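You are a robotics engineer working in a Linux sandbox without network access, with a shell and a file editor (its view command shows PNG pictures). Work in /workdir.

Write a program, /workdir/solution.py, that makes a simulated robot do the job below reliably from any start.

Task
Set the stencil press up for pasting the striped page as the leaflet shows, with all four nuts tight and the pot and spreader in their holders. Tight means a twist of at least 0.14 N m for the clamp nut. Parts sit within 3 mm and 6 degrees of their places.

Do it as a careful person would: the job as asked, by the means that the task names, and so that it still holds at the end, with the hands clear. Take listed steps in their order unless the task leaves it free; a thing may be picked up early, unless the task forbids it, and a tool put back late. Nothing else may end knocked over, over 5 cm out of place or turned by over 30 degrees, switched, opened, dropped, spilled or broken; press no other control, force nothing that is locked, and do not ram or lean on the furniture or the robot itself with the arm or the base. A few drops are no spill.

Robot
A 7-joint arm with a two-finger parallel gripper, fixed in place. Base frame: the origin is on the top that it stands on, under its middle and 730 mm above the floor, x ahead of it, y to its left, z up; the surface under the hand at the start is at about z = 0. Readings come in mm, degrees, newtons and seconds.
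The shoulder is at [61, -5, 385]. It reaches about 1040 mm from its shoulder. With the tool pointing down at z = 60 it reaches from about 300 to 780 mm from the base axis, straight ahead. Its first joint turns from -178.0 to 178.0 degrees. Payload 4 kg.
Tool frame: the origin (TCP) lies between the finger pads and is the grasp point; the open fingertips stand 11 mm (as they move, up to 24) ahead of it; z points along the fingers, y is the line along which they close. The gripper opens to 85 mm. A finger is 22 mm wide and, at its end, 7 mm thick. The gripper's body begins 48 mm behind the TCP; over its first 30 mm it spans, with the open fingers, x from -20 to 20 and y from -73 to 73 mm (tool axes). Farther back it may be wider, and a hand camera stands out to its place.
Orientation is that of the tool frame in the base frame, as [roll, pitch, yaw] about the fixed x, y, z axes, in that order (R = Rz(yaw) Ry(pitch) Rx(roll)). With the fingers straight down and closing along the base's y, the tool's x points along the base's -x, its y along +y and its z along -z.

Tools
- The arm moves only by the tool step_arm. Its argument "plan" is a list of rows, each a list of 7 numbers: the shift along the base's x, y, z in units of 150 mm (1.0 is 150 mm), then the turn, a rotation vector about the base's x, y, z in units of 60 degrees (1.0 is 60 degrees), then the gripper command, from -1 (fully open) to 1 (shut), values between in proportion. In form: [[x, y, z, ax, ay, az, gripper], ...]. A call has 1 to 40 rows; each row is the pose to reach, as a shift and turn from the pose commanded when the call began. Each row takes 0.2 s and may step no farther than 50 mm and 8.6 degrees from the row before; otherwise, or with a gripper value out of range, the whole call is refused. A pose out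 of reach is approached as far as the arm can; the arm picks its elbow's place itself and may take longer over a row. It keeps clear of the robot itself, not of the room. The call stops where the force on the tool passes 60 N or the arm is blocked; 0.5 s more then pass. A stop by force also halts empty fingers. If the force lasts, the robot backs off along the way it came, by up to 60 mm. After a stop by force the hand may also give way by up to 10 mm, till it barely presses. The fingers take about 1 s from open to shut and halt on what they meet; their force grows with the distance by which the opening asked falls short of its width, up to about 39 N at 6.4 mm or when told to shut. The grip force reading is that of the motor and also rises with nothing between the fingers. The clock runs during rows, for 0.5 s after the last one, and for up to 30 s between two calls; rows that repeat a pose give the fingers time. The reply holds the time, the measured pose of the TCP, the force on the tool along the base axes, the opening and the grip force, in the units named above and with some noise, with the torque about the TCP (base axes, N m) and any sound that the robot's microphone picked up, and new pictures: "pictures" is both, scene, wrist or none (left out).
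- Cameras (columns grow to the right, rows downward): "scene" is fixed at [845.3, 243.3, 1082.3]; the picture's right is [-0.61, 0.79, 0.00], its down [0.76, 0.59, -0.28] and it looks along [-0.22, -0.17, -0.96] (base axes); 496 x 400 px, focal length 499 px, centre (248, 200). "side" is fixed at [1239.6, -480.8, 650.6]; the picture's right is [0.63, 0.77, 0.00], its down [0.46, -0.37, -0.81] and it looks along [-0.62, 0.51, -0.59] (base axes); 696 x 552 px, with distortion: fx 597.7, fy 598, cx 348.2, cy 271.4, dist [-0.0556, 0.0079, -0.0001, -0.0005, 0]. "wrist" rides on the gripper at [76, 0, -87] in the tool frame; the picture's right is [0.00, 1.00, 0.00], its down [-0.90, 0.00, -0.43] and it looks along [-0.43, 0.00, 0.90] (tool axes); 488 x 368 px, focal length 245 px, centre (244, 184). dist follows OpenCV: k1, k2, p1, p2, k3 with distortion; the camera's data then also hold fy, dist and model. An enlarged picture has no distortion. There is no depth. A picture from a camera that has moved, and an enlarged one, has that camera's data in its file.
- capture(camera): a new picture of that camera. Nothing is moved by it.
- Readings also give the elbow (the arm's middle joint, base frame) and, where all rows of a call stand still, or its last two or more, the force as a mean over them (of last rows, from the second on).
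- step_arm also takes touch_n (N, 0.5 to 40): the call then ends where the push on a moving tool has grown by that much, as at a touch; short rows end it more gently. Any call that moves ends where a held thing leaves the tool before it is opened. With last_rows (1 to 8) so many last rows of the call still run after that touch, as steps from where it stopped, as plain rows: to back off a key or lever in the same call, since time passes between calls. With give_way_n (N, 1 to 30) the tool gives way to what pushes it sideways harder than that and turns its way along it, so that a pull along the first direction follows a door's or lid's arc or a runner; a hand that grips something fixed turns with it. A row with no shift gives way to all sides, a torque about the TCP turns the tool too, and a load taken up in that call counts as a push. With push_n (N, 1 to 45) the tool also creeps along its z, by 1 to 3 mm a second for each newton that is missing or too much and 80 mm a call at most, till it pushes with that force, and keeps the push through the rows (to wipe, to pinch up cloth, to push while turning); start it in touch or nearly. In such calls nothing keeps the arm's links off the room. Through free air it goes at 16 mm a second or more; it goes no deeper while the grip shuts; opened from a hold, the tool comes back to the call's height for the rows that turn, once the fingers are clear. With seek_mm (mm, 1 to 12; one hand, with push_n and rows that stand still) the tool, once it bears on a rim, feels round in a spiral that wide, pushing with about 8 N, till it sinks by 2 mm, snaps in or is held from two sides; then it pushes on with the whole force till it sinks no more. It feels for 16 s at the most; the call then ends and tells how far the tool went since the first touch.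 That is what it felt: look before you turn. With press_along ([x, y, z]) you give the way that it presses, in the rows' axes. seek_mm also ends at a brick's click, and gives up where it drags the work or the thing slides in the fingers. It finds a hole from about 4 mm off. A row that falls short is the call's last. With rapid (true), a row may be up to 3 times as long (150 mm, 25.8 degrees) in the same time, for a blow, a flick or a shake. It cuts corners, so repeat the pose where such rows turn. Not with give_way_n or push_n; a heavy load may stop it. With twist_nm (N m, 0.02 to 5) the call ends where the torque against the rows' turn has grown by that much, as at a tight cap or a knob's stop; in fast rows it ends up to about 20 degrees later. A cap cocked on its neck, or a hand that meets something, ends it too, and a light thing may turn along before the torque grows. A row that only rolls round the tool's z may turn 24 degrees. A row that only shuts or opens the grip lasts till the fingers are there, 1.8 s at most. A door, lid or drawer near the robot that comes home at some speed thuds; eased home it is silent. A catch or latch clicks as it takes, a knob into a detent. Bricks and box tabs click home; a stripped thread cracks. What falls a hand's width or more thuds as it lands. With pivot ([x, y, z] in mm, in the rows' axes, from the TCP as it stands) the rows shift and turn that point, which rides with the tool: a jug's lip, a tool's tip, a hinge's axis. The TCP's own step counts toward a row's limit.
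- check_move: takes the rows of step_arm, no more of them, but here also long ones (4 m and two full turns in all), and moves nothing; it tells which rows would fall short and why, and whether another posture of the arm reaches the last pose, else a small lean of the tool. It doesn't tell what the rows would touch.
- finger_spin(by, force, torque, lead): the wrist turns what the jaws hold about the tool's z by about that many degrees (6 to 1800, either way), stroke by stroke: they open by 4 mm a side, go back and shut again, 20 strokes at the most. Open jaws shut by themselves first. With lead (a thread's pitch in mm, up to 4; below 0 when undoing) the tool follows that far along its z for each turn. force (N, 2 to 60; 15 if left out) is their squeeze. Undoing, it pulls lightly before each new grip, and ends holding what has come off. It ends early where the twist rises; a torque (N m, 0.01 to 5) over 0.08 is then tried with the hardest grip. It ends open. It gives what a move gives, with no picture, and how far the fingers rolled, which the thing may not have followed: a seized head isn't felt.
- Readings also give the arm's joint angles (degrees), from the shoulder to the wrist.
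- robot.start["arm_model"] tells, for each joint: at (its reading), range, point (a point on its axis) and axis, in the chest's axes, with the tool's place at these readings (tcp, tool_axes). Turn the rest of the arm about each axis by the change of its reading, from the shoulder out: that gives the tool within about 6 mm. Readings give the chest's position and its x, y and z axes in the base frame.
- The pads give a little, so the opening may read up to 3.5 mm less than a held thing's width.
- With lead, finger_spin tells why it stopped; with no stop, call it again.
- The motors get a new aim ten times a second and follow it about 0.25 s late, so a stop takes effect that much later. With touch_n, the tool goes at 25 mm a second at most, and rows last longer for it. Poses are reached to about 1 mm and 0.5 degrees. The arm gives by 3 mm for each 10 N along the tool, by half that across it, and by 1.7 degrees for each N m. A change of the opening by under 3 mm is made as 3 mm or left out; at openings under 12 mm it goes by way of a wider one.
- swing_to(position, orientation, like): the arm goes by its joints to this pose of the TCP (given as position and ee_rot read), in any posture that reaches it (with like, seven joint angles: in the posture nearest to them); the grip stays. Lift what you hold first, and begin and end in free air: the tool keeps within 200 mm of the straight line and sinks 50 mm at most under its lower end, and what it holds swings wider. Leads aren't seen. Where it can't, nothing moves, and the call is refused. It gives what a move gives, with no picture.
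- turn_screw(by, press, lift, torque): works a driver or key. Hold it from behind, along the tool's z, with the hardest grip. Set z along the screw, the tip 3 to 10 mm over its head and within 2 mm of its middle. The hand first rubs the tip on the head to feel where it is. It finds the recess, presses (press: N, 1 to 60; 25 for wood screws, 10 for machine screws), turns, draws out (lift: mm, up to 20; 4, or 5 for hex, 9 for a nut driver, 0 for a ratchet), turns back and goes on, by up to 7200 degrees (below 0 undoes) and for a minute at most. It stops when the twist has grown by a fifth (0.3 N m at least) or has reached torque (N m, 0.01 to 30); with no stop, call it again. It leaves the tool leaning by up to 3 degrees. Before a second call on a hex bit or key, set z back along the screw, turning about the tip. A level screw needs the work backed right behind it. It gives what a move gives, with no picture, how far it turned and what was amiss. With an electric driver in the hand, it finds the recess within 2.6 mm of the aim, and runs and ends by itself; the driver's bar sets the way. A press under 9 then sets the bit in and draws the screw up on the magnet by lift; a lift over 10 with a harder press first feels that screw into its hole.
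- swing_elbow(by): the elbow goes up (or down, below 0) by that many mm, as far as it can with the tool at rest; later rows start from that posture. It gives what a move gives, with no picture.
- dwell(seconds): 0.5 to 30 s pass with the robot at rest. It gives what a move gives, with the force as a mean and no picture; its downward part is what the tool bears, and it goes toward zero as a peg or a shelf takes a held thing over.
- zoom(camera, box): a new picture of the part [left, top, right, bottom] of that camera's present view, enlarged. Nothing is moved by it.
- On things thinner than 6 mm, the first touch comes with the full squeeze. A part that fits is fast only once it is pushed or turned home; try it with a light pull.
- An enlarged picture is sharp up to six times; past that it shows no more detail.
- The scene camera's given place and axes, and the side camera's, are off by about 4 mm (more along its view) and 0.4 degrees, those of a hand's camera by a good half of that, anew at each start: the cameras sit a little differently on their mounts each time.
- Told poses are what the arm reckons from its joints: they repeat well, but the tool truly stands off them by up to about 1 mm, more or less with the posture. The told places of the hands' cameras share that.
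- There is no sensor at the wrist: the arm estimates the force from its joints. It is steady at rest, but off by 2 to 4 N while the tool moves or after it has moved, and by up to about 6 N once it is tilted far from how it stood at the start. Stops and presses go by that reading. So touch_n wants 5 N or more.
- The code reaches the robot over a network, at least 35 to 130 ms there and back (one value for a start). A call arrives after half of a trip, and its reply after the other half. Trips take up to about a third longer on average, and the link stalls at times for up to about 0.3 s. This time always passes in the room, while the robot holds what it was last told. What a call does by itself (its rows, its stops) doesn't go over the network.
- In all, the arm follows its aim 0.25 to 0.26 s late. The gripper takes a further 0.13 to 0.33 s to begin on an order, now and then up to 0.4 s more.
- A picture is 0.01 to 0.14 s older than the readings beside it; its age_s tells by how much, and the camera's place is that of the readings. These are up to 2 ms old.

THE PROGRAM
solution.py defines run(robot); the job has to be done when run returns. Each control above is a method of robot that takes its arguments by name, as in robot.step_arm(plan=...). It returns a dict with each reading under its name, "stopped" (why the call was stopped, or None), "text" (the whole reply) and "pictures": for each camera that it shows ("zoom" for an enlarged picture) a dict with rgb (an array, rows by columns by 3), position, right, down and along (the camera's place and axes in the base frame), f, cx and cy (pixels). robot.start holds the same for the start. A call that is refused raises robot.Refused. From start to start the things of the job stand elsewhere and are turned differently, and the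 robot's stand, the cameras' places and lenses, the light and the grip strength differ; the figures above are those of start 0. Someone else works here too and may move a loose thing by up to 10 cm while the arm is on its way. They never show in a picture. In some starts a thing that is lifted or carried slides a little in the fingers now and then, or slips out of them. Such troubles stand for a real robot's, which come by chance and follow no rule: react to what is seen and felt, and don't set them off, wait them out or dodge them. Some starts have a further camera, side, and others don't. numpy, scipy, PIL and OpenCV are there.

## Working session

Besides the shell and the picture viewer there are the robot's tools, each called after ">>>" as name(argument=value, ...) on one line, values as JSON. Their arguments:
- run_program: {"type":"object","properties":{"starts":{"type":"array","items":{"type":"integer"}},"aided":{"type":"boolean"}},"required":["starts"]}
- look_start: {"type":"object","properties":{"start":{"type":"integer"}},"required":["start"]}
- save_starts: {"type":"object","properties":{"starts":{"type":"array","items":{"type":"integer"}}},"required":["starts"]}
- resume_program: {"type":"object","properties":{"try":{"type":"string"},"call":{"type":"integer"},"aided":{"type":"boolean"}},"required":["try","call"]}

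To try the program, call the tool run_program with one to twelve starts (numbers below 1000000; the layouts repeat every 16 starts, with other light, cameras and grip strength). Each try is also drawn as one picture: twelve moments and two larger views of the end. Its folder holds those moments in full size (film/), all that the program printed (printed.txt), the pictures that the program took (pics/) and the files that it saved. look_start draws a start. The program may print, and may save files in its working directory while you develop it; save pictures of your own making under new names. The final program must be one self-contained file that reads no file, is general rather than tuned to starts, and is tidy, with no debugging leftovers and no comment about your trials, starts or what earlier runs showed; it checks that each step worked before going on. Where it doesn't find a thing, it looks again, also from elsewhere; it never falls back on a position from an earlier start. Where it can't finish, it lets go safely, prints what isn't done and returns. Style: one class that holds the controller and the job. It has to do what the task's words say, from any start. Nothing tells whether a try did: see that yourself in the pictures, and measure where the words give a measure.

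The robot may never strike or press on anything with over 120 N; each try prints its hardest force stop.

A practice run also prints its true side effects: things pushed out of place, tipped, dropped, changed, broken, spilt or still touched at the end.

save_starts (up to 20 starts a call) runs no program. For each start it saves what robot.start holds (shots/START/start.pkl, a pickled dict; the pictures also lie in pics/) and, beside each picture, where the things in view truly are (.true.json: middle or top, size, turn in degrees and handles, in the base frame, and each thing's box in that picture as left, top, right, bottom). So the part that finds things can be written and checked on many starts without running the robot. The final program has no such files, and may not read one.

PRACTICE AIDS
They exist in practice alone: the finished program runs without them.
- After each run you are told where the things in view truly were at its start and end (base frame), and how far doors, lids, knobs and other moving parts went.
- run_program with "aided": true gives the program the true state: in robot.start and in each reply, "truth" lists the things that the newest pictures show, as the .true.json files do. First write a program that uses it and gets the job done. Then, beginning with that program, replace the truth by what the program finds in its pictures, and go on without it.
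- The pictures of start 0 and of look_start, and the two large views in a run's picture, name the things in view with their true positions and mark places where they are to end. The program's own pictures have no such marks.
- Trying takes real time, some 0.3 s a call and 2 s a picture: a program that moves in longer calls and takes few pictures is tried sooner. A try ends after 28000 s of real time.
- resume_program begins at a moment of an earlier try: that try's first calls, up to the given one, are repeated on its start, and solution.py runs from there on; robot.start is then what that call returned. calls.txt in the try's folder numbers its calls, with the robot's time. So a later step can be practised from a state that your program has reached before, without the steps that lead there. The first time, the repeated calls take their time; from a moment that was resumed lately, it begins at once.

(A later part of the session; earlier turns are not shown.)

```bash
cd /workdir && cat build.sh && wc -l src/* && cat src/10_head* src/15_looks* src/17_grips*
```

```text
#!/bin/sh
cat /workdir/src/[0-9]*.py > /workdir/press.py && python3 -c "import sys; sys.path.insert(0,'/workdir'); import press"
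  355 src/10_head.py
   99 src/15_looks.py
   99 src/17_grips.py
  238 src/20_arm.py
  230 src/30_vision.py
  300 src/40_find.py
  109 src/50_plan.py
  368 src/60_job.py
 1798 total
"""Sets the stencil press up as its leaflet shows.

Every part is found by fitting a model of its edges to pictures of the hand camera, which is
first calibrated on the press. Grasps are planned against a model of the room, and each part is
measured again in the hand and at its place. Lengths are mm, angles degrees, poses 4 x 4.
The press frame lies on the table under the middle of the press, with y towards the leaflet.
"""
from functools import lru_cache
from itertools import product
from types import SimpleNamespace as Record

import cv2
import numpy as np
from scipy.spatial.transform import Rotation

X, Y, Z = np.eye(3)
LEAST_SCORE, SURE = 0.55, 0.72
SWELL = 0.15
TWISTS = (0.2, 0.17, 0.15)


# ---------------------------------------------------------------- poses

def shift(*offset):
    pose = np.eye(4)
    pose[:3, 3] = np.ravel(offset)
    return pose


def turn(axis, angle=1.0):
    pose = np.eye(4)
    pose[:3, :3] = cv2.Rodrigues(np.radians(angle) * np.asarray(axis, float))[0]
    return pose


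def inverse(pose):
    return np.linalg.inv(pose)


def carry(pose, points):
    return np.asarray(points, float) @ pose[:3, :3].T + pose[:3, 3]


def unit(vectors):
    return vectors / np.maximum(np.linalg.norm(vectors, axis=-1, keepdims=True), 1e-9)


def angle_between(a, b):
    return np.degrees(np.arctan2(np.linalg.norm(np.cross(a, b)), np.dot(a, b)))


def difference(start, end):
    """The shift and the rotation vector that lead from one pose to another."""
    spin = Rotation.from_matrix(end[:3, :3] @ start[:3, :3].T).as_rotvec(degrees=True)
    return end[:3, 3] - start[:3, 3], spin


def moved(pose, offset, spin=(0, 0, 0)):
    """The pose shifted, and turned about its own origin, along the base's axes."""
    result = turn(spin) @ pose
    result[:3, 3] = pose[:3, 3] + offset
    return result


def aimed(pose, column, direction):
    """The pose after the least turn that lays one of its axes along a direction."""
    axis = pose[:3, column]
    return moved(pose, 0, unit(np.cross(axis, direction)) * angle_between(axis, direction))


def distance(a, b):
    """How far apart the origins of two poses are."""
    return np.linalg.norm(a[:3, 3] - b[:3, 3])


# ---------------------------------------------------------------- solids

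def box(x0, x1, y0, y1, z0, z1):
    return [(x0 + x1) / 2, (y0 + y1) / 2, (z0 + z1) / 2,
            abs(x1 - x0) / 2, abs(y1 - y0) / 2, abs(z1 - z0) / 2, 0]


def cylinder(x, y, radius, z0, z1):
    return [x, y, (z0 + z1) / 2, radius, radius, abs(z1 - z0) / 2, 1]


def posed(solids, pose):
    """Rows of [middle, half sizes, round or not, axes] in the frame that the pose is given in."""
    solids = np.array(solids, float)
    axes = np.tile(pose[:3, :3].ravel(), (len(solids), 1))
    return np.hstack([carry(pose, solids[:, :3]), solids[:, 3:7], axes])


def within(solids, points):
    """The points in the frame of each solid."""
    return (points[None] - solids[:, None, :3]) @ solids[:, 7:].reshape(-1, 3, 3)


def gaps(solids, points):
    """The signed distance of each point (columns) from each solid (rows)."""
    local = within(solids, points)
    beyond = np.abs(local) - solids[:, None, 3:6]
    rounds = solids[:, 6] > 0
    beyond[rounds, :, 0] = np.linalg.norm(local[rounds, :, :2], axis=2) - solids[rounds, 3:4]
    beyond[rounds, :, 1] = -1e3
    return np.linalg.norm(np.maximum(beyond, 0), axis=2) + np.minimum(beyond.max(2), 0)


def clearance(solids, points, limit=60.0):
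    """The least distance between points and solids, up to a limit."""
    middle = points.mean(0)
    radius = np.linalg.norm(points - middle, axis=1).max()
    near = gaps(solids, middle[None])[:, 0] < radius + limit
    return min(gaps(solids[near], points).min(), limit) if near.any() else limit


def hidden(solids, eye, points):
    """Which points have a solid between themselves and the eye."""
    start = within(solids, eye[None])
    ray = within(solids, points) - start
    ray[np.abs(ray) < 1e-9] = 1e-9
    half = solids[:, None, 3:6]
    first, last = (-np.sign(ray) * half - start) / ray, (np.sign(ray) * half - start) / ray
    enter, leave = first.max(2), last.min(2)
    rounds = solids[:, 6] > 0
    flat_start, flat_ray = start[rounds, :, :2], ray[rounds, :, :2]
    a, b = (flat_ray ** 2).sum(2), (flat_start * flat_ray).sum(2)
    root = b * b - a * ((flat_start ** 2).sum(2) - solids[rounds, 3:4] ** 2)
    width = np.sqrt(np.maximum(root, 0))
    enter[rounds] = np.maximum(enter[rounds], (-b - width) / a)
    leave[rounds] = np.minimum(leave[rounds], (-b + width) / a)
    return ((enter < leave) & (enter < 1) & (enter > 0)).any(0)


def surface(solids, spacing):
    """Points all over the surfaces of solids."""
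    points = []
    for *middle, hx, hy, hz, is_round in solids:
        counts = [int(np.ceil(2 * half / spacing)) + 1 for half in (hx, hy, hz)]
        cube = np.array(list(product(*(np.linspace(-1, 1, count) for count in counts))))
        cube = cube[np.abs(cube).max(1) == 1]
        if is_round:
            cube[:, :2] = unit(cube[:, :2]) * np.abs(cube[:, :2]).max(1, keepdims=True)
        points.append(cube * [hx, hy, hz] + middle)
    return np.vstack(points)


# ---------------------------------------------------------------- edges
# An edge sample is a row of: point, tangent, the normals of its two faces, the way outward,
# the change of colour to expect on that way (weights of red, green and blue), and its sort.

PRINTED, SHARP, OUTLINE = range(3)
ANY = (0, 0, 0)
DARK = (1 / 3, 1 / 3, 1 / 3)
LIGHT = (-1 / 3, -1 / 3, -1 / 3)
RED = (-0.7, 0.7, 0)
TEAL = (1, -0.7, -0.3)
YELLOW = (-0.15, -0.75, 0.9)
NOT_PINK = (0.8, -0.8, 0)


def circle(x, y, radius, count=32):
    angles = np.arange(count) * 2 * np.pi / count
    normals = np.stack([np.cos(angles), np.sin(angles), 0 * angles], 1)
    return [x, y, 0] + radius * normals, normals


def polygon(corners, spacing, margin=2.0):
    """Points and outward normals along a polygon that runs anticlockwise."""
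    corners = np.array([[x, y, 0.0] for x, y in corners])
    points, normals = [], []
    for start, end in zip(corners, np.roll(corners, -1, 0)):
        length, along = np.linalg.norm(end - start), unit(end - start)
        for run in np.linspace(margin, length - margin, max(5, int(length / spacing))):
            points.append(start + run * along)
            normals.append(np.cross(along, Z))
    return np.array(points), np.array(normals)


def rectangle(x0, x1, y0, y1, spacing, margin=2.0):
    return polygon([(x0, y0), (x1, y0), (x1, y1), (x0, y1)], spacing, margin)


def samples(points, tangents, face_a, face_b, outward, colour, sort):
    columns = np.broadcast_arrays(points, tangents, face_a, face_b, outward, np.array(colour))
    return np.hstack([*columns, np.full((len(points), 1), sort)])


def mark(line, z, colour, side=1):
    """A line on a flat face, such as the rim of a hole."""
    points, normals = line
    return samples(points + z * Z, np.cross(Z, normals), side * Z, side * Z, normals, colour,
                   PRINTED)


def rim(line, z, side, colour, sort=SHARP):
    """The top (side 1) or bottom (side -1) edge of an upright wall."""
    points, normals = line
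    return samples(points + z * Z, np.cross(Z, normals), side * Z, normals, normals + side * Z,
                   colour, sort)


def wall(x, y, radius, heights, colour):
    """The two lines along which a round wall is seen in outline."""
    points, normals = circle(x, y, radius, 36)
    before, after = carry(turn(Z, -5), normals), carry(turn(Z, 5), normals)
    return np.vstack([samples(points + z * Z, Z, before, after, normals, colour, OUTLINE)
                      for z in heights])


def relaid(edges, pose):
    edges = edges.copy()
    edges[:, :15] = (edges[:, :15].reshape(-1, 5, 3) @ pose[:3, :3].T).reshape(-1, 15)
    edges[:, :3] += pose[:3, 3]
    return edges


def shape(solids, edges, spacing=4.0):
    skin = surface(solids, spacing)
    return Record(solids=solids, edges=np.vstack(edges), skin=skin,
                  radius=np.linalg.norm(skin, axis=1).max())


# ---------------------------------------------------------------- the kit

STUDS = [(-111, 24), (41, 24), (-111, -60), (41, -60)]
PIN_HOLES = [(-77, 78), (7, 78)]
WELL, SOCKET = (97, 40), (97, -55)
BOARD_TOP, RECESS_FLOOR, PRESS_TOP, SOCKET_TOP, STUD_TOP = 8, 19, 22, 38, 47
WELL_FLOOR, SOCKET_FLOOR = 11, 11.5
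LEAFLET_FACE = turn(X, 60) @ shift(0, 0, 3)
LEAFLET_PICTURES = [[(56, 16), (146, 16), (146, 86), (56, 86)],
                    [(-159, 39), (-63, 19), (-40, 72), (-133, 93)]]
BLADE = [(-4, 29), (4, 29), (9.9, 38), (7.8, 64), (-7.8, 64), (-9.9, 38)]
BOTH_SIDES = (1, -1)

SHAPES = {
    "press": shape(
        [box(-133, 133, -102, 102, BOARD_TOP, RECESS_FLOOR),
         box(-133, -93, -102, 102, 15, PRESS_TOP), box(23, 133, -102, 102, 15, PRESS_TOP),
         box(-93, 23, -102, -89, 15, PRESS_TOP), box(-93, 23, 91, 102, 15, PRESS_TOP),
         cylinder(*SOCKET, 12, PRESS_TOP, SOCKET_TOP),
         *(cylinder(*stud, 3, PRESS_TOP, STUD_TOP - 1) for stud in STUDS)],
        [rim(rectangle(-133, 133, -102, 102, 5), PRESS_TOP, 1, NOT_PINK),
         mark(rectangle(-93, 23, -89, 91, 6), PRESS_TOP, DARK),
         mark(circle(*WELL, 27.6), PRESS_TOP, ANY),
         rim(circle(*SOCKET, 12), SOCKET_TOP, 1, TEAL),
         wall(*SOCKET, 12, range(25, 37, 2), TEAL),
         mark(circle(*SOCKET, 6.7, 20), SOCKET_TOP, DARK),
         *(mark(circle(*hole, 3.43, 16), RECESS_FLOOR, DARK) for hole in PIN_HOLES),
         *(mark(circle(*stud, 2.02, 12), STUD_TOP, ANY) for stud in STUDS),
         *(wall(*stud, 3, np.arange(38, 44.1, 1.5), ANY) for stud in STUDS)], 30),
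    "leaflet": shape(
        [box(-212, 212, 0, 306, -12, 0)],
        [relaid(mark(polygon(corners, 5), 0, DARK), LEAFLET_FACE) for corners in LEAFLET_PICTURES]
        + [relaid(mark(circle(133, 63, 8.5), 0, DARK), LEAFLET_FACE)], 100),
    "page": shape(
        [box(-57, 57, -89, 89, 0, 2.8), box(-15, 15, 70, 84, 2.8, 15)],
        [mark(rectangle(-52.6, 52.6, -85.2, 63, 4), 3, LIGHT),
         rim(rectangle(-56.7, 56.7, -88.7, 88.7, 6), 2.6, 1, ANY, OUTLINE),
         rim(rectangle(-56.7, 56.7, -88.7, 88.7, 6), 0.2, -1, ANY, OUTLINE),
         *(mark(circle(x, 77, 3.7, 24), 2.8, ANY) for x in (-42, 42))], 9),
    "stencil": shape(
        [box(-88, 88, -62, 62, 0, 3), box(-15, 15, -62, -50, 3, 15)],
        [rim(rectangle(-87.8, 87.8, -61.8, 61.8, 4, 5), 2.8, 1, TEAL, OUTLINE),
         rim(rectangle(-87.8, 87.8, -61.8, 61.8, 4, 5), 0.2, -1, TEAL, OUTLINE),
         rim(rectangle(-14.7, 14.7, -61.7, -50.3, 2), 14.7, 1, ANY, OUTLINE),
         mark(rectangle(-50, 50, -50, 50, 6), 3, ANY),
         *(mark(circle(x, y, 3.9, 20), 3, ANY) for x in (-76, 76) for y in (-42, 42))], 9),
    "bar": shape(
        [box(-10, 10, -60, 60, -6, 6)],
        [*(rim(rectangle(-10, 10, -60, 60, 3, 3), 6 * side, side, YELLOW) for side in BOTH_SIDES),
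         *(mark(circle(0, y, 3.9, 20), 6 * side, DARK, side)
           for y in (-42, 42) for side in BOTH_SIDES)]),
    "nut": shape(
        [cylinder(0, 0, 11, -3, 6), cylinder(0, 0, 7, -6, -3)],
        [rim(circle(0, 0, 10.85, 48), 6, 1, YELLOW),
         rim(circle(0, 0, 10.85, 48), -3, -1, YELLOW),
         rim(circle(0, 0, 7, 14), -6, -1, ANY),
         *(mark(circle(0, 0, 3.3, 24), 6 * side, ANY, side) for side in BOTH_SIDES),
         wall(0, 0, 10.95, np.linspace(-2, 5, 7), YELLOW)], 3),
    "pin": shape(
        [cylinder(0, 0, 7, -6, 6), cylinder(0, 0, 3, -15, -6)],
        [rim(circle(0, 0, 6.65), 5.65, 1, RED, OUTLINE),
         rim(circle(0, 0, 6.8), -5.8, -1, RED, OUTLINE),
         wall(0, 0, 6.92, np.linspace(-5, 4, 8), RED),
         wall(0, 0, 3, np.linspace(-13.5, -7, 8), ANY),
         rim(circle(0, 0, 2.8, 20), -14.6, -1, ANY, OUTLINE),
         mark(circle(0, 0, 2.0, 12), -15, ANY, -1)], 2.5),
    "pot": shape(
        [cylinder(0, 0, 26, -22, 22)],
        [rim(circle(0, 0, 25.7, 64), 21.7, 1, DARK, OUTLINE),
         rim(circle(0, 0, 26, 64), 12, -1, DARK),
         wall(0, 0, 26, np.linspace(13, 20, 5), DARK),
         wall(0, 0, 26, np.linspace(-19, 10, 12), ANY),
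         rim(circle(0, 0, 25.5, 48), -21.5, -1, ANY, OUTLINE)], 7),
    "spreader": shape(
        [cylinder(0, 0, 6, -39.5, 27), box(-8, 8, -0.8, 0.8, 37, 63.5)],
        [wall(0, 0, 6, np.linspace(-37, 22, 30), ANY),
         rim(circle(0, 0, 4.6, 24), -39.5, -1, ANY, OUTLINE),
         *(relaid(rim(polygon(BLADE, 1.5), 0.9 * side, side, ANY, OUTLINE), turn(X, 90))[5:]
           for side in BOTH_SIDES)]),
}

# What is fixed round the press: table, board, corner blocks, pin rack, spreader rest, walls.
WALLS = [box(610, 700, -2000, 700, -700, 2000), box(-2000, 700, 620, 700, -700, 2000)]
FIXTURES = [box(-2000, 610, -2000, 620, -50, 0), box(-400, 400, -140, 180, 0, BOARD_TOP),
            *(box(104 * x, 141 * x, 73 * y, 110 * y, BOARD_TOP, 17)
              for x, y in product(BOTH_SIDES, BOTH_SIDES)),
            box(-70, 10, 138, 162, BOARD_TOP, 19),
            *(box(x - 3, x + 3, -8, 20, BOARD_TOP, 15) for x in (210, 259)),
            box(210, 259, 3, 9, BOARD_TOP, 15),
            *(box(x - 3, x + 3, y - 3, y + 3, 15, 20) for x in (210, 259) for y in (-4.5, 16.5)),
            *WALLS]
ANY_PART = box(-450, 400, -190, 200, 0, 40)
SAFE_HEIGHT = 64
BACK = 15
STAND = [box(-90, 130, -135, 295, 55, 102), cylinder(0, 0, 115, 0, 60),
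         cylinder(60, 0, 52, 100, 440), cylinder(-10, 200, 60, 100, 1500)]


# ---------------------------------------------------------------- the hand

CAMERA_PLACE = np.array([75.7, 0, -87.3])
CAMERA = shift(CAMERA_PLACE) @ turn(Y, -25.5) @ turn(Z, 90)
WRIST = [box(-20, 20, -68, 68, -90, -48), cylinder(0, 0, 39, -140, -78),
         box(-60, -35, -19, 19, -128, -76)]
BEHIND_CAMERA = [box(35, 98, -16, 16, -120, -76), box(40, 88, -46, 46, -175, -128),
                 cylinder(0, 0, 47, -355, -140)]


def fingertip(opening):
    """How far the fingertips stand ahead of the TCP."""
    return np.interp(opening, [0, 22, 40, 52, 60, 72, 85], [24.2, 24, 22.6, 20.7, 19.1, 15.8, 11.1])


def fingers(opening):
    """The solids of the two finger ends, and those of their links."""
    inner, tip = opening / 2, fingertip(opening)
    ends, links = [], []
    for side in BOTH_SIDES:
        ends += [box(-11, 11, side * inner, side * (inner + 7.5), tip - 38, tip),
                 box(-8, 8, side * inner, side * (inner + 13), tip - 38, tip - 7)]
        links += [box(-19, 19, side * inner, side * (inner + 28), tip - 56, tip - 36),
                  box(-20, 20, 0, side * min(76, inner + 52), -92, tip - 54)]
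    return ends, links


@lru_cache(maxsize=None)
def hand_skin(opening):
    """Points on the finger ends, and points on the rest of the hand."""
    ends, links = fingers(opening)
    return surface(ends, 3.8), surface(links + WRIST + BEHIND_CAMERA, 19)




# ---------------------------------------------------------------- colours

def ramp(value, low, high):
    return np.clip((value - low) / (high - low), 0, 1)


def tints(colours, spacing):
    """How much each point of a white-balanced plan view is of each of the kit's colours."""
    red, green, blue = np.log(colours + 4).transpose(2, 0, 1)
    warm, cold, light = red - green, blue - green, (red + green + blue) / 3
    around = cv2.medianBlur(np.uint8(np.clip(light * 40, 0, 255)), int(30 / spacing) * 2 + 1) / 40
    brass = ramp(-cold, 0.42, 0.65) * ramp(warm, -0.15, 0)
    return {"pink": ramp(warm + 0.6 * cold, 0.06, 0.24),
            "red": ramp(warm + 0.5 * cold, 0.55, 0.8),
            "reddish": ramp(warm, 0.12, 0.25),
            "brass": brass,
            "wood": ramp(-cold, 0.1, 0.22) * ramp(warm, -0.05, 0.05) * (1 - 0.7 * brass),
            "teal": ramp(-warm, 0.35, 0.6),
            "mint": ramp(-warm, 0.03, 0.12),
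            "black": ramp(np.median(light) - light, 0.55, 0.95),
            "bright": ramp(np.abs(light - around), 0.04, 0.14)}


def plan_grid(x0, x1, y0, y1, spacing, height=0.0):
    xs, ys = np.meshgrid(np.arange(x0, x1 + 0.1, spacing), np.arange(y0, y1 + 0.1, spacing))
    return np.dstack([xs, ys, np.full_like(xs, height, float)])


def looks(height, spacing, yaws, least, *patches):
    """How a thing looks from above: patches of (tint, weight, area, area left out)."""
    return Record(height=height, spacing=spacing, yaws=yaws, least=least, patches=patches)


def patch(x0, x1, y0, y1):
    return box(x0, x1, y0, y1, -99, 99)


def disc(radius):
    return cylinder(0, 0, radius, -99, 99)


def spot(tint, inner, outer):
    return (tint, 1, disc(inner), None), (tint, -0.7, disc(outer + 8), disc(outer))


BOARD_PATCH, PRESS_PATCH = patch(-400, 400, -140, 180), patch(-133, 133, -102, 102)
LOOKS = {
    "press": looks(14, 8, range(0, 360, 3), 0.1,
                   ("pink", 1, BOARD_PATCH, PRESS_PATCH), ("pink", -0.5, PRESS_PATCH, None),
                   ("pink", -0.6, patch(-440, 440, -180, 220), BOARD_PATCH)),
    "page": looks(11, 3, range(0, 360, 4), 0.45,
                  ("brass", 0.7, patch(-48, 48, -38, -5), None),
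                  ("brass", -0.5, patch(-60, 60, -55, 12), patch(-52, 52, -42, -1)),
                  ("mint", 0.3, patch(-48, 48, -75, -42), None)),
    "stencil": looks(11, 3, range(0, 180, 4), 0.35,
                     ("teal", 1, patch(-88, 88, -62, 62), patch(-50, 50, -50, 50)),
                     ("teal", -0.5, patch(-100, 100, -74, 74), patch(-88, 88, -62, 62))),
    "bar": looks(16, 2, range(0, 180, 5), 0.35,
                 ("wood", 1, patch(-9, 9, -58, 58), None),
                 ("wood", -0.4, patch(-22, 22, -72, 72), patch(-13, 13, -62, 62))),
    "nut": looks(14, 2, [0], 0.25, *spot("brass", 11, 17)),
    "pin": looks(20, 1.5, [0], 0.25, *spot("red", 7, 12)),
    "pot": looks(48, 3, [0], 0.25, *spot("black", 24, 34)),
    "spreader": looks(18, 1.5, range(0, 360, 6), 0.35,
                      ("bright", 0.5, patch(-38, 26, -4, 4), None),
                      ("bright", 0.5, patch(38, 62, -7, 7), None),
                      ("bright", -0.4, patch(-50, 74, -18, 18), patch(-42, 66, -9, 9)),
                      ("pink", 0.3, patch(-38, 26, -4, 4), None),
                      ("pink", -0.3, patch(38, 62, -7, 7), None)),
}

# Points on a part, a tint, how much it counts and whether it should show there.
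TELLTALES = {"spreader": (carry(turn(X, 90), plan_grid(-4, 4, 40, 58, 2)).reshape(-1, 3), "pink", 1, 0),
             "pin": (surface([cylinder(0, 0, 5.7, -5.3, 5.3)], 1.5), "reddish", 4, 1)}

# From where the table is looked over: the point aimed at, the distance and the slant.
STATIONS = [(230, 10, 400, 0, 0), (-250, 20, 400, 0, 0), (0, 30, 340, 0, -0.2),
            (-380, 60, 330, 0.3, -0.3), (-200, -90, 300, 0, -0.4), (-200, 170, 300, -0.3, -0.3),
            (200, 170, 300, 0.3, -0.3), (300, -60, 300, -0.3, -0.3), (0, -90, 300, 0, -0.5),
            (0, 150, 300, 0, 0)]


@lru_cache(maxsize=None)
def stamps(kind, yaw):
    """For each tint, the kernel that picks a thing out of a plan view."""
    look = LOOKS[kind]
    reach = max(np.hypot(abs(area[0]) + area[3], abs(area[1]) + area[4])
                for _, _, area, _ in look.patches)
    reach = np.ceil(reach / look.spacing) * look.spacing
    grid = plan_grid(-reach, reach, -reach, reach, look.spacing)
    kernels = {}
    for tint, weight, *areas in look.patches:
        solids = posed([area for area in areas if area], turn(Z, yaw))
        inside = (gaps(solids, grid.reshape(-1, 3)) <= 0).reshape(-1, *grid.shape[:2])
        mask = inside[0] & ~inside[1:].any(0)
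        kernels[tint] = kernels.get(tint, 0) + np.float32(weight * mask / mask.sum())
    return kernels


# ---------------------------------------------------------------- places and grips

def spins(count):
    return [turn(Z, 360 * k / count) for k in range(count)]


# The turns after which a part is as it was.
FLIP = turn(Y, 180)
SYMMETRIES = {"page": spins(1), "stencil": spins(1), "nut": spins(24), "pin": spins(24),
              "pot": spins(24), "spreader": spins(2),
              "bar": spins(2) + [spin @ FLIP for spin in spins(2)]}
ROUND = ("nut", "pin", "pot")


def lying(height):
    return [spin @ shift(0, 0, height) @ turn(Y, 90) for spin in spins(8)]


# The ways in which a part can lie on a level top, the usual one first.
RESTS = {"page": [np.eye(4)],
         "stencil": spins(2),
         "bar": [shift(0, 0, 6), shift(0, 0, 10) @ turn(Y, 90)],
         "nut": [shift(0, 0, 6), shift(0, 0, 6) @ FLIP, *lying(10.8)],
         "pin": [shift(0, 0, 15), shift(0, 0, 6) @ FLIP, *lying(7)],
         "pot": [shift(0, 0, 22), *(rest @ shift(0, 0, -17) for rest in lying(26))],
         "spreader": [shift(0, 0, 6) @ turn(Y, 90) @ turn(Z, 90)]}

# The ways in which a part is put down for a new grip. A bar on edge is let go aslant, and a pin
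# does not stand on its shank.
STAGES = {kind: [spin @ RESTS[kind][0] for spin in spins(12)] for kind in RESTS}
STAGES["bar"] += [spin @ shift(0, 0, 13) @ turn(Y, 40) for spin in spins(6)]
STAGES.update(nut=RESTS["nut"], pin=RESTS["pin"][1:], pot=RESTS["pot"][:1])
THREAD = 5.6


def job_step(kind, x, y, z, entry, play):
    """A part's place in the press frame, the length of what guides it there, and its play."""
    return Record(kind=kind, place=shift(x, y, z), entry=entry, play=play, part=None,
                  loose=False)


def job_steps():
    """The steps of the leaflet, in their order. A nut is placed on the top of its thread."""
    return [job_step("page", -35, 1, RECESS_FLOOR, 3, 1.2),
            *(job_step("pin", *hole, PRESS_TOP + 6, 9, 0.6) for hole in PIN_HOLES),
            job_step("stencil", -35, -18, PRESS_TOP, 25, 1.0),
            *(job_step("bar", x, -18, 31, 22, 1.0) for x in (-111, 41)),
            *(job_step("nut", *STUDS[k], 43 + THREAD, 4.4, 0.6) for k in (0, 3, 1, 2)),
            job_step("pot", *WELL, WELL_FLOOR + 22, PRESS_TOP - WELL_FLOOR, 1.7),
            job_step("spreader", *SOCKET, SOCKET_FLOOR + 39.5, SOCKET_TOP - SOCKET_FLOOR, 2.0)]


def hold(middle, yaw, width, patch_size, cost=0.0, leans=range(-180, 180, 10), spare=14, tipped=0,
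         asides=(0, -4, 4, -8, 8), depths=range(-3, 14)):
    """Two opposite faces of a part: where, how far apart, and the half sizes of their patch."""
    return Record(frame=shift(middle) @ turn(Z, yaw) @ turn(X, 180 - tipped), width=width,
                  cost=cost, patch=patch_size, leans=leans, opening=width + spare,
                  offsets=list(product(asides, depths)))


SLIGHT = range(-60, 61, 10)
ASLANT = [lean + quarter for lean in range(30, 61, 5) for quarter in (-180, -90, 0, 90)]
HOLDS = {
    "page": [*(hold((0, 77, 9), yaw, 14, (10, 6), 0, SLIGHT) for yaw in (0, 180)),
             *(hold((0, 77, 9), yaw, 30, (7, 6), 1, SLIGHT) for yaw in (90, 270))],
    "stencil": [*(hold((0, -56, 9), yaw, 12, (10, 6), 0, SLIGHT) for yaw in (0, 180)),
                *(hold((0, -56, 9), yaw, 30, (6, 6), 1, SLIGHT) for yaw in (90, 270))],
    "bar": [*(hold((0, y, 0), 90, 20, (10, 6), abs(y) / 25, SLIGHT) for y in (0, -25, 25)),
            hold((0, 0, 0), 90, 20, (10, 6), 1.5, SLIGHT, 5),
            hold((0, 0, 0), 90, 12, (10, 10), 3, SLIGHT, 5, tipped=90)],
    "nut": [hold((0, 0, 1.5), 0, 22, (0, 4.5)), hold((0, 0, 1.5), 0, 22, (0, 4.5), 1.5, spare=6)],
    "pin": [hold((0, 0, 0), 0, 14, (0, 6), depths=range(-3, 9)),
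            hold((0, 0, 0), 0, 14, (0, 6), 1.5, spare=6, depths=range(-3, 9)),
            hold((0, 0, 0), 0, 14, (0, 6), 0.1, ASLANT, asides=range(-6, 7), depths=(-1, 0, 1, 2))],
    "pot": [hold((0, 0, 5), 0, 52, (0, 11), spare=18)],
    "spreader": [hold((0, 0, 2), 90 + roll, 12, (0, 10), abs(roll) / 40 + 2 * (side > 0),
                      range(35 * side, 146 * side, 5 * side), 22)
                 for roll in (0, -30, 30) for side in BOTH_SIDES],
}


@lru_cache(maxsize=None)
def grips(kind):
    """The ways to hold a part: the tool's pose in its frame, and a cost for a scant hold."""
    rows = []
    for family, (faces, lean) in enumerate((faces, lean) for faces in HOLDS[kind]
                                           for lean in faces.leans):
        contact = np.array(list(product(np.linspace(-1, 1, 5), [0], np.linspace(-0.95, 0.95, 11))))
        contact = carry(turn(Y, -lean), contact * [faces.patch[0], 0, faces.patch[1]])
        for aside, depth in faces.offsets:
            covered = np.mean((np.abs(contact[:, 0] + aside) <= 10.5) & (contact[:, 2] < depth))
            if covered >= 0.3:
                tool = faces.frame @ turn(Y, lean) @ shift(-aside, 0, depth - fingertip(faces.width))
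                cost = faces.cost + 5 * (1 - covered) ** 2 + 0.03 * abs(aside) + 0.01 * depth
                rows.append((tool, cost, faces.width, faces.opening, family))
    return Record(**dict(zip(("tool", "cost", "width", "opening", "family"),
                             map(np.array, zip(*rows)))))
```

```bash
cd /workdir && cat src/20_arm* && cat dev/harness.py && cat dev/brief.sh dev/ed.py
```

```text
class PressSetter:
    """The controller of the arm and the job."""

    def __init__(self, robot):
        self.robot = robot
        model = robot.start["arm_model"]
        points = np.array(model["point"])
        self.shoulder = np.array([*points[0, :2], robot.start["chest position"][2]])
        self.upper_arm = np.linalg.norm(points[3] - points[1])
        self.forearm = np.linalg.norm(points[5] - points[3])
        self.hand_length = np.linalg.norm(model["tcp"] - points[5])
        told = self.camera_pose(robot.start["pictures"]["wrist"]) @ inverse(CAMERA)
        self.bias = np.array(robot.start["position"]) - told[:3, 3]
        self.note(robot.start)
        self.commanded = self.tool.copy()
        self.grip_command = -1.0
        self.mount = np.eye(4)
        self.white = np.ones(3)
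        self.press = None
        self.leaflet = None
        self.parts = []
        self.held = None
        self.shunned = []
        self.steps = job_steps()

    # ------------------------------------------------------------ kinematics

    def posture(self, poses):
        """Azimuth, shoulder, elbow, wrist swing (two) and wrist twist for one pose or many."""
        x, y, z = (poses[..., :3, 3] - self.hand_length * poses[..., :3, 2] - self.shoulder).T
        a, b = self.upper_arm, self.forearm
        elbow = np.arccos(np.clip((x * x + y * y + z * z - a * a - b * b) / (2 * a * b), -1, 1))
        pitch = np.arctan2(np.hypot(x, y), z) - np.arctan2(b * np.sin(elbow), a + b * np.cos(elbow))
        azimuth = np.arctan2(y, x)
        forearm = Rotation.from_euler("ZY", np.stack([azimuth, pitch + elbow], -1)).as_matrix()
        wrist = np.swapaxes(forearm, -1, -2) @ poses[..., :3, :3]
        swing = unit(np.stack([-wrist[..., 1, 2], wrist[..., 0, 2]], -1))
        swing *= np.arccos(np.clip(wrist[..., 2, 2:], -1, 1))
        twist = np.arctan2(wrist[..., 1, 0] - wrist[..., 0, 1], -wrist[..., 0, 0] - wrist[..., 1, 1])
        return np.degrees(np.stack([azimuth, pitch, elbow, *swing.T, twist], -1))

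    def pose_of(self, posture):
        azimuth, pitch, elbow, swing_x, swing_y, twist = posture
        return (shift(self.shoulder) @ turn(Z, azimuth) @ turn(Y, pitch)
                @ shift(0, 0, self.upper_arm) @ turn(Y, elbow) @ shift(0, 0, self.forearm)
                @ turn([swing_x, swing_y, 0]) @ turn(Z, 180 - twist)
                @ shift(0, 0, self.hand_length))

    @staticmethod
    def joint_angles(posture):
        azimuth, pitch, elbow, swing_x, swing_y, twist = posture
        side = 1 if swing_y >= 0 else -1
        roll = np.degrees(np.arctan2(side * swing_x, side * swing_y))
        return [azimuth, pitch, 0.0, elbow, roll, side * np.hypot(swing_x, swing_y), twist - roll]

    def strain(self, poses):
        """A cost that grows towards the limits of the joints, and is endless beyond them."""
        azimuth, _, elbow, swing_x, swing_y, twist = self.posture(poses).T
        bend = np.hypot(swing_x, swing_y)
        roll = np.abs(twist - np.degrees(np.arctan2(swing_x, np.maximum(swing_y, 20))))
        within_limits = ((20 < elbow) & (elbow < 141) & (np.abs(azimuth) < 110) & (bend < 108)
                         & (np.abs(twist) < 160) & (roll < 165))
        cost = (3 * ramp(-elbow, -45, -20) ** 2 + 2 * ramp(elbow, 125, 141) ** 2
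                + ramp(bend, 90, 108) ** 2 + (twist / 160) ** 4 + 0.2 * (twist / 160) ** 2
                + 0.5 * ramp(-bend, -20, 0) + (swing_x / 60) ** 2)
        return np.where(within_limits, cost, np.inf)

    def present_posture(self):
        posture, roll = self.posture(self.tool), self.reading["joint angles"][6]
        if abs(posture[5] - roll) > 240:
            posture[5] += 360 * np.sign(roll)
        return posture

    # ------------------------------------------------------------ the room

    def solids(self, without=None):
        """Everything that is known to stand in the room, but for one part or fixed thing."""
        found = [posed(STAND, np.eye(4))]
        if without != "press":
            found.append(posed(FIXTURES + SHAPES["press"].solids, self.press))
        if self.leaflet is not None and without != "leaflet":
            found.append(posed(SHAPES["leaflet"].solids, self.leaflet @ LEAFLET_FACE))
        found += [posed(SHAPES[part.kind].solids, part.pose) for part in self.parts
                  if part is not without and part is not self.held]
        return np.vstack(found)

    def hand_fits(self, pose, opening, solids, finger_gap, body_gap):
        ends, body = hand_skin(round(opening))
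        return (clearance(solids, carry(pose, ends), finger_gap) >= finger_gap
                and clearance(solids, carry(pose, body), body_gap) >= body_gap)

    def links(self, posture):
        """Points along the upper arm and the forearm; the elbow is the tenth."""
        upper = shift(self.shoulder) @ turn(Z, posture[0]) @ turn(Y, posture[1])
        lower = upper @ shift(0, 0, self.upper_arm) @ turn(Y, posture[2])
        line = np.linspace(0.1, 1, 10)[:, None] * Z
        return np.vstack([carry(upper, line * self.upper_arm), carry(lower, line * self.forearm)])

    def wall_gap(self, posture):
        return gaps(posed(WALLS, self.press), self.links(posture)[9:]).min()

    def arm_fits(self, posture):
        """Whether the two long links keep clear of the leaflet and the walls."""
        leaflet = posed(SHAPES["leaflet"].solids, self.leaflet @ LEAFLET_FACE)
        return gaps(leaflet, self.links(posture)).min() > 68 and self.wall_gap(posture) > 125

    # ------------------------------------------------------------ moving

    def note(self, reply):
        self.reading = reply
        self.tool = shift(np.array(reply["position"]) - self.bias)
        self.tool[:3, :3] = Rotation.from_euler("xyz", reply["ee_rot"], degrees=True).as_matrix()
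        self.opening = reply["opening"]

    def follow(self, poses, **options):
        """Runs through the poses; tells why the arm stopped early, or None."""
        for first in range(0, len(poses), 40):
            chunk = poses[first:first + 40]
            steps = [difference(self.commanded, pose) for pose in chunk]
            plan = [[*(offset / 150).tolist(), *(spin / 60).tolist(), float(self.grip_command)]
                    for offset, spin in steps]
            self.note(self.robot.step_arm(plan=plan, **options))
            if self.reading["stopped"]:
                self.commanded = self.tool.copy()
                return self.reading["stopped"]
            self.commanded = chunk[-1].copy()
        return None

    @staticmethod
    def between(start, end, step):
        offset, spin = difference(start, end)
        count = max(1, int(np.ceil(max(np.linalg.norm(offset) / step, np.linalg.norm(spin) / 8))))
        return [moved(start, offset * k / count, spin * k / count) for k in range(1, count + 1)]

    def glide(self, target, step=15.0, **options):
        """Goes along a straight line, by so many mm a row."""
        return self.follow(self.between(self.commanded, target, step), **options)

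    def set_opening(self, opening):
        self.grip_command = np.clip(1 - 2 * opening / 85, -1, 1)
        self.follow([self.commanded])

    def route(self, target):
        """Poses through free air to the target, arching as high as need be; None if none do."""
        start, end = self.present_posture(), self.posture(target)
        solids = np.vstack([self.solids(), posed([ANY_PART], self.press)])
        load = None if self.held is None else carry(self.held.in_hand, SHAPES[self.held.kind].skin)
        count = int(max(np.abs(end - start).max() / 7, distance(self.tool, target) / 25, 2)) + 1

        def room(pose):
            ends, body = hand_skin(round(self.opening))
            points = [ends[::4], body] + ([] if load is None else [load])
            return min(clearance(solids, carry(pose, cloud), 25) for cloud in points)

        ends_room = np.array([room(self.tool), room(target)])
        for arch in (0, 4, 8, 13, 20, 28, 38):
            shares = np.linspace(0, 1, count + arch // 2 + 1)[1:-1]
            poses = []
            for share in shares:
                posture = start + share * (end - start)
                posture[1] -= arch * np.sqrt(np.sin(np.pi * share))
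                pose = self.pose_of(posture)
                gone = np.array([distance(pose, self.tool), distance(pose, target)])
                needed = min(22, *(ends_room - 2 + 0.15 * gone))
                if not self.arm_fits(posture) or room(pose) < needed:
                    break
                poses.append(pose)
            else:
                return poses + [target]
        return None

    def travel(self, target):
        """Goes through free air to the target; tells whether the tool got there."""
        for _ in range(3):
            corners = self.route(target)
            if corners is None:
                return False
            rows = self.rows_along([self.commanded] + corners)
            near_wall = min(self.wall_gap(self.posture(row)) for row in rows) < 240
            stride = 4 if near_wall else 40
            for first in range(0, len(rows), stride):
                self.lift_elbow()
                if self.follow(rows[first:first + stride]):
                    break
            self.lift_elbow()
            if self.held is not None and self.opening < 3:
                return False
            offset, spin = difference(self.tool, target)
            if np.linalg.norm(offset) < 3 and np.linalg.norm(spin) < 2:
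                return True
            self.commanded = self.tool.copy()
            self.straighten_elbow()
        return False

    def lift_elbow(self):
        """The elbow drifts to the side of where the plans expect it; brings it back in time."""
        posture = self.posture(self.tool)
        drift = np.linalg.norm(self.links(posture)[9] - self.reading["elbow"])
        if drift > min(110, self.wall_gap(posture) - 105):
            self.note(self.robot.swing_elbow(by=150))
            print("  elbow", drift, self.wall_gap(posture), np.linalg.norm(self.links(posture)[9] - self.reading["elbow"]), self.reading["stopped"], difference(self.commanded, self.tool), self.reading["joint angles"])  # DEV

    @staticmethod
    def rows_along(corners):
        """Rows at an even pace along a chain of poses, slower at both ends."""
        steps = [difference(a, b) for a, b in zip(corners, corners[1:])]
        lengths = [max(np.linalg.norm(offset) / 42, np.linalg.norm(spin) / 8, 1e-6)
                   for offset, spin in steps]
        ends = np.concatenate([[0], np.cumsum(lengths)])
        paces = np.array([0.5] + [1.0] * int(np.ceil(ends[-1] - 0.9)) + [0.4])
        rows = []
        for run in np.cumsum(paces) * ends[-1] / paces.sum():
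            index = min(np.searchsorted(ends, run) - 1, len(steps) - 1)
            share = (run - ends[index]) / lengths[index]
            rows.append(moved(corners[index], steps[index][0] * share, steps[index][1] * share))
        return rows

    def swing(self, target):
        """Goes by the joints into the plain, elbow-up posture at the target."""
        orientation = Rotation.from_matrix(target[:3, :3]).as_euler("xyz", degrees=True)
        try:
            self.note(self.robot.swing_to(
                position=(target[:3, 3] + self.bias).tolist(), orientation=orientation.tolist(),
                like=[float(angle) for angle in self.joint_angles(self.posture(target))]))
        except self.robot.Refused:
            return False
        self.commanded = self.tool.copy() if self.reading["stopped"] else target.copy()
        return not self.reading["stopped"]

    def straighten_elbow(self):
        """Rises well clear of everything and takes the plain posture there."""
        posture = self.present_posture()
        while self.pose_of(posture)[2, 3] < 400 and posture[1] > -20:
            posture[1] -= 2
        self.follow(self.rows_along([self.commanded, self.pose_of(posture)]))
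        posture[2:] = np.clip(posture[2:], [30, -20, 20, -120], [130, 20, 90, 120])
        self.swing(self.pose_of(posture))

import sys; sys.path.insert(0,'/workdir'); sys.path.insert(0,'/workdir/dev')
import pickle, traceback, time, os, numpy as np, cv2
import press as P
from press import *
del run
np.set_printoptions(precision=2,suppress=True,linewidth=170)
def overlay(J,v,items,up=1.5,without=None):
    im=cv2.resize(np.clip(v.rgb,0,255).astype(np.uint8),None,fx=up,fy=up,interpolation=cv2.INTER_CUBIC)
    for kind,pose in items:
        if pose is None: continue
        e=J.visible_edges(kind,pose,v,posed(STAND,np.eye(4)))
        if len(e)<5: continue
        m=J.match_edges(e,pose,v,.5); ok=m.weight*(np.abs(J.misses(m,pose))<1+.25*m.scale)
        for p,o in zip(J.project(v,carry(pose,e[:,:3])),ok):
            cv2.circle(im,tuple(int(x) for x in np.round(((p+.5)*up-.5)*8)),9,(0,255,0) if o>.5 else (0,0,255),-1,cv2.LINE_AA,3)
    return im
def rel(J,Q):
    if Q is None: return 'None'
    L=inverse(J.press)@Q; return f"{L[:3,3]} z{L[:3,2]} yaw {np.degrees(np.arctan2(L[1,0],L[0,0])):.1f}"
class Dev(PressSetter):
    log=None
    def __init__(s,robot):
        s.log=[]; s.nview=0; s.allviews=[]; super().__init__(robot)
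    def view_of(s,pic,on_hand=True):
        v=super().view_of(pic,on_hand); v.rgb=pic['rgb']; v.n=s.nview; s.nview+=1
        s.allviews.append(dict(jpg=cv2.imencode('.jpg',pic['rgb'],[1,96,cv2.IMWRITE_JPEG_SAMPLING_FACTOR,cv2.IMWRITE_JPEG_SAMPLING_FACTOR_444])[1],told=v.told,tool=v.tool,on_hand=v.on_hand,opening=v.opening,focal=v.focal,centre=v.centre,
            parts=[(p.kind,p.pose.copy(),p is s.held) for p in getattr(s,'parts',[])]))
        return v
    def dev_seen(s,kind,pose,score,view,held=False):
        ex=''
        if held and pose is not None:
            o,w=difference(s.held.in_hand,inverse(view.tool)@pose); ex=f' inhand d {o} {w}'
        if kind=='press':
            o,w=difference(np.eye(4),inverse(s.press)@pose); print(f'  [{view.n}] press {score:.2f} d {o} {w}')
        else: print(f'  [{view.n}] {kind} {score:.2f} {rel(s,pose)}{ex}')
        s.log.append((view.n,kind,pose,score,held))
    def dev_move(s,part,m):
        t=lambda T: f"tilt {angle_between(T[:3,2],-Z):.0f} post {s.posture(T).round(0)}"
        print(f'MOVE {part.kind} t={s.reading["clock"]} cost {m.cost:.1f} stage {m.staging} {rel(s,m.target) if m.staging else ""} from {t(m.start)} to {t(m.end)} grip {m.in_hand[:3,3]}')
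    def dev_say(s,tag,end=None):
        r=s.reading; ex='' if end is None else f' off {s.tool[:3,3]-end[:3,3]}'
        print(f'  {tag} t={r["clock"]} F {r["wrist_force"]} T {r["ft_torque"]} op {r["opening"]} gf {r["gripper_force"]} {(r["stopped"] or "")[:40]}{ex}')
    def follow(s,poses,**o):
        st=super().follow(poses,**o)
        if st: print('  STOP',st[:48] if 'force on the tool changed' in st else st,s.reading['wrist_force'],rel(s,s.tool) if s.press is not None else '')
        return st
    def calibrate(s,views):
        r=super().calibrate(views); print('calibrate',r,difference(np.eye(4),s.mount),s.press[:3,3],len(views)); return r
    def note(s,r):
        super().note(r); t=r.get('text','')
        for l in t.split('\n'):
            if any(w in l for w in ('leant','sound','thud','crack','click')) and l not in getattr(s,'_said',[]): print('  !!',l,'t',r['clock'])
    def look_anew(s,near):
        print('  ANEW t',s.reading['clock']); s.anew=getattr(s,'anew',0)+1; super().look_anew(near)
    def straighten_elbow(s):
        print('  STRAIGHTEN',s.reading['joint angles']); super().straighten_elbow()
    def do(s,step):
        print(f'== {step.kind} {step.place[:2,3]} t={s.reading["clock"]}'); s.checkpoint(); super().do(step)
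    def checkpoint(s):
        if not hasattr(s.robot,'n'): return
        st={k:v for k,v in s.__dict__.items() if k not in('robot','log','allviews','reading','nview')}
        pickle.dump(st,open(f'state_{s.robot.n}.pkl','wb')); print('  checkpoint call',s.robot.n)
    def dump(s):
        pickle.dump(dict(views=s.allviews,log=s.log,mount=s.mount,white=s.white,press=s.press,leaflet=s.leaflet,parts=[(p.kind,p.pose) for p in s.parts]),open('log.pkl','wb'))
class Count:
    def __init__(s,robot,n=0): s.r=robot; s.n=n; s.start=robot.start; s.Refused=robot.Refused
    def __getattr__(s,k):
        f=getattr(s.r,k)
        def g(**a): s.n+=1; return f(**a)
        return g
def go(robot,fn=None,cls=Dev,resume=None):
    t=time.time(); out=sys.stdout; sys.stdout=open('log.txt','w',buffering=1)
    if resume:
        import glob
        d=sorted(glob.glob(f'/workdir/runs/{resume[0]}*'),key=len)[0]; F=Fake(int(d.split('start')[-1].split('_')[0])); J=cls(F)
        J.__dict__.update(pickle.load(open(f'{d}/state_{resume[1]}.pkl','rb'))); J.robot=Count(robot,resume[1]); J.robot.start=F.start
        J.note(J.robot.dwell(seconds=.5))
    else: J=cls(Count(robot))
    try: (fn or cls.run)(J)
    except Exception as e: traceback.print_exc(file=sys.stdout); print('EXC',repr(e),file=out)
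    J.dump(); sys.stdout=out; L=open('log.txt').read()
    print('END t',J.reading['clock'],{k:L.count(k) for k in ('ANEW','slipped','leant','STRAIGHTEN','gripped','sought','Stopped','Not done')},'real',round(time.time()-t),'views',J.nview,'done',sum(s.part is not None for s in J.steps))
def subset(J,kinds):
    J.find_press(); J.find_leaflet(); J.survey()
    for s in J.steps:
        if s.kind in kinds: J.do(s)
def truth(J,word,reply=None):
    r=reply or J.robot.capture(camera='wrist'); t=r.get('truth') or []
    if isinstance(t,dict): t=t.get('things',t)
    return [{k:x[k] for k in ('centre','yaw','tilt','foot_top_z') if k in x} for x in t if word in x['name']]
class Fake:
    Refused=Exception
    def __init__(s,k): s.start=pickle.load(open(f'/workdir/shots/{k%16}/start.pkl','rb'))
def load(run):
    import glob
    d=sorted(glob.glob(f'/workdir/runs/{run}*'),key=len)[0]; k=int(d.split('start')[-1].split('_')[0]); L=pickle.load(open(d+'/log.pkl','rb'))
    J=Dev(Fake(k)); J.mount,J.white,J.press,J.leaflet=L['mount'],L['white'],L['press'],L['leaflet']
    def view(n):
        v=Record(**L['views'][n]); v.rgb=cv2.imdecode(v.jpg,1); v.image=cv2.GaussianBlur(v.rgb.astype(np.float32),(0,0),.8); v.n=n; return v
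    return J,L,view
if __name__=='__main__':
    from show import sheet
    J,L,view=load(sys.argv[1]); idx=[]
    for a in sys.argv[2].split(','):
        idx+=list(range(int(a.split('-')[0]),min(int(a.split('-')[-1])+1,len(L['views']))))
    cols=int(sys.argv[3]) if len(sys.argv)>3 else 4; w=int(sys.argv[4]) if len(sys.argv)>4 else 488
    ims=[];lab=[]
    for n in idx:
        it=[e for e in L['log'] if e[0]==n]
        ims.append(overlay(J,view(n),[] if len(sys.argv)>5 else [(e[1],e[2]) for e in it],max(1,w/488))); lab.append(f'{n} '+' '.join(f'{e[1]} {e[3]:.2f}' for e in it))
    sheet(ims,'/workdir/tmp/v.png',cols,w,lab)
#!/bin/sh
# brief.sh RUN [from] [to]: log without routine lines
grep -v "^    sight\|\] press\|checkpoint\|^gauge\|^position\|^ee_rot\|^wrist_f\|^ft_tor\|^opening\|^gripper_f\|^joint\|^elbow\|^chest\|^clock\|force on the tool changed" /workdir/runs/$1/log.txt | awk '!(/^  \[[0-9]+\] / && $3<0.5 && !/inhand/ && !/pin/)' | sed 's/ F \[[^]]*\] T \[[^]]*\]//; s/stopped in row [0-9]*: the force on the tool */touch /; s/  */ /g' | cut -c1-190 | sed -n "${2:-1},${3:-400}p"
def P(p):
    import glob
    return p if p.startswith('/') else glob.glob(f'/workdir/src/{p}*.py')[0]
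def sub(p,a,b,n=1):
    p=P(p); s=open(p).read(); assert a in s,(p,a); open(p,'w').write(s.replace(a,b) if n==0 else s.replace(a,b,n))
def cut(p,a,b,new):
    p=P(p); s=open(p).read(); i=s.index(a); j=s.index(b,i) if b else len(s); open(p,'w').write(s[:i]+new+s[j:])
```

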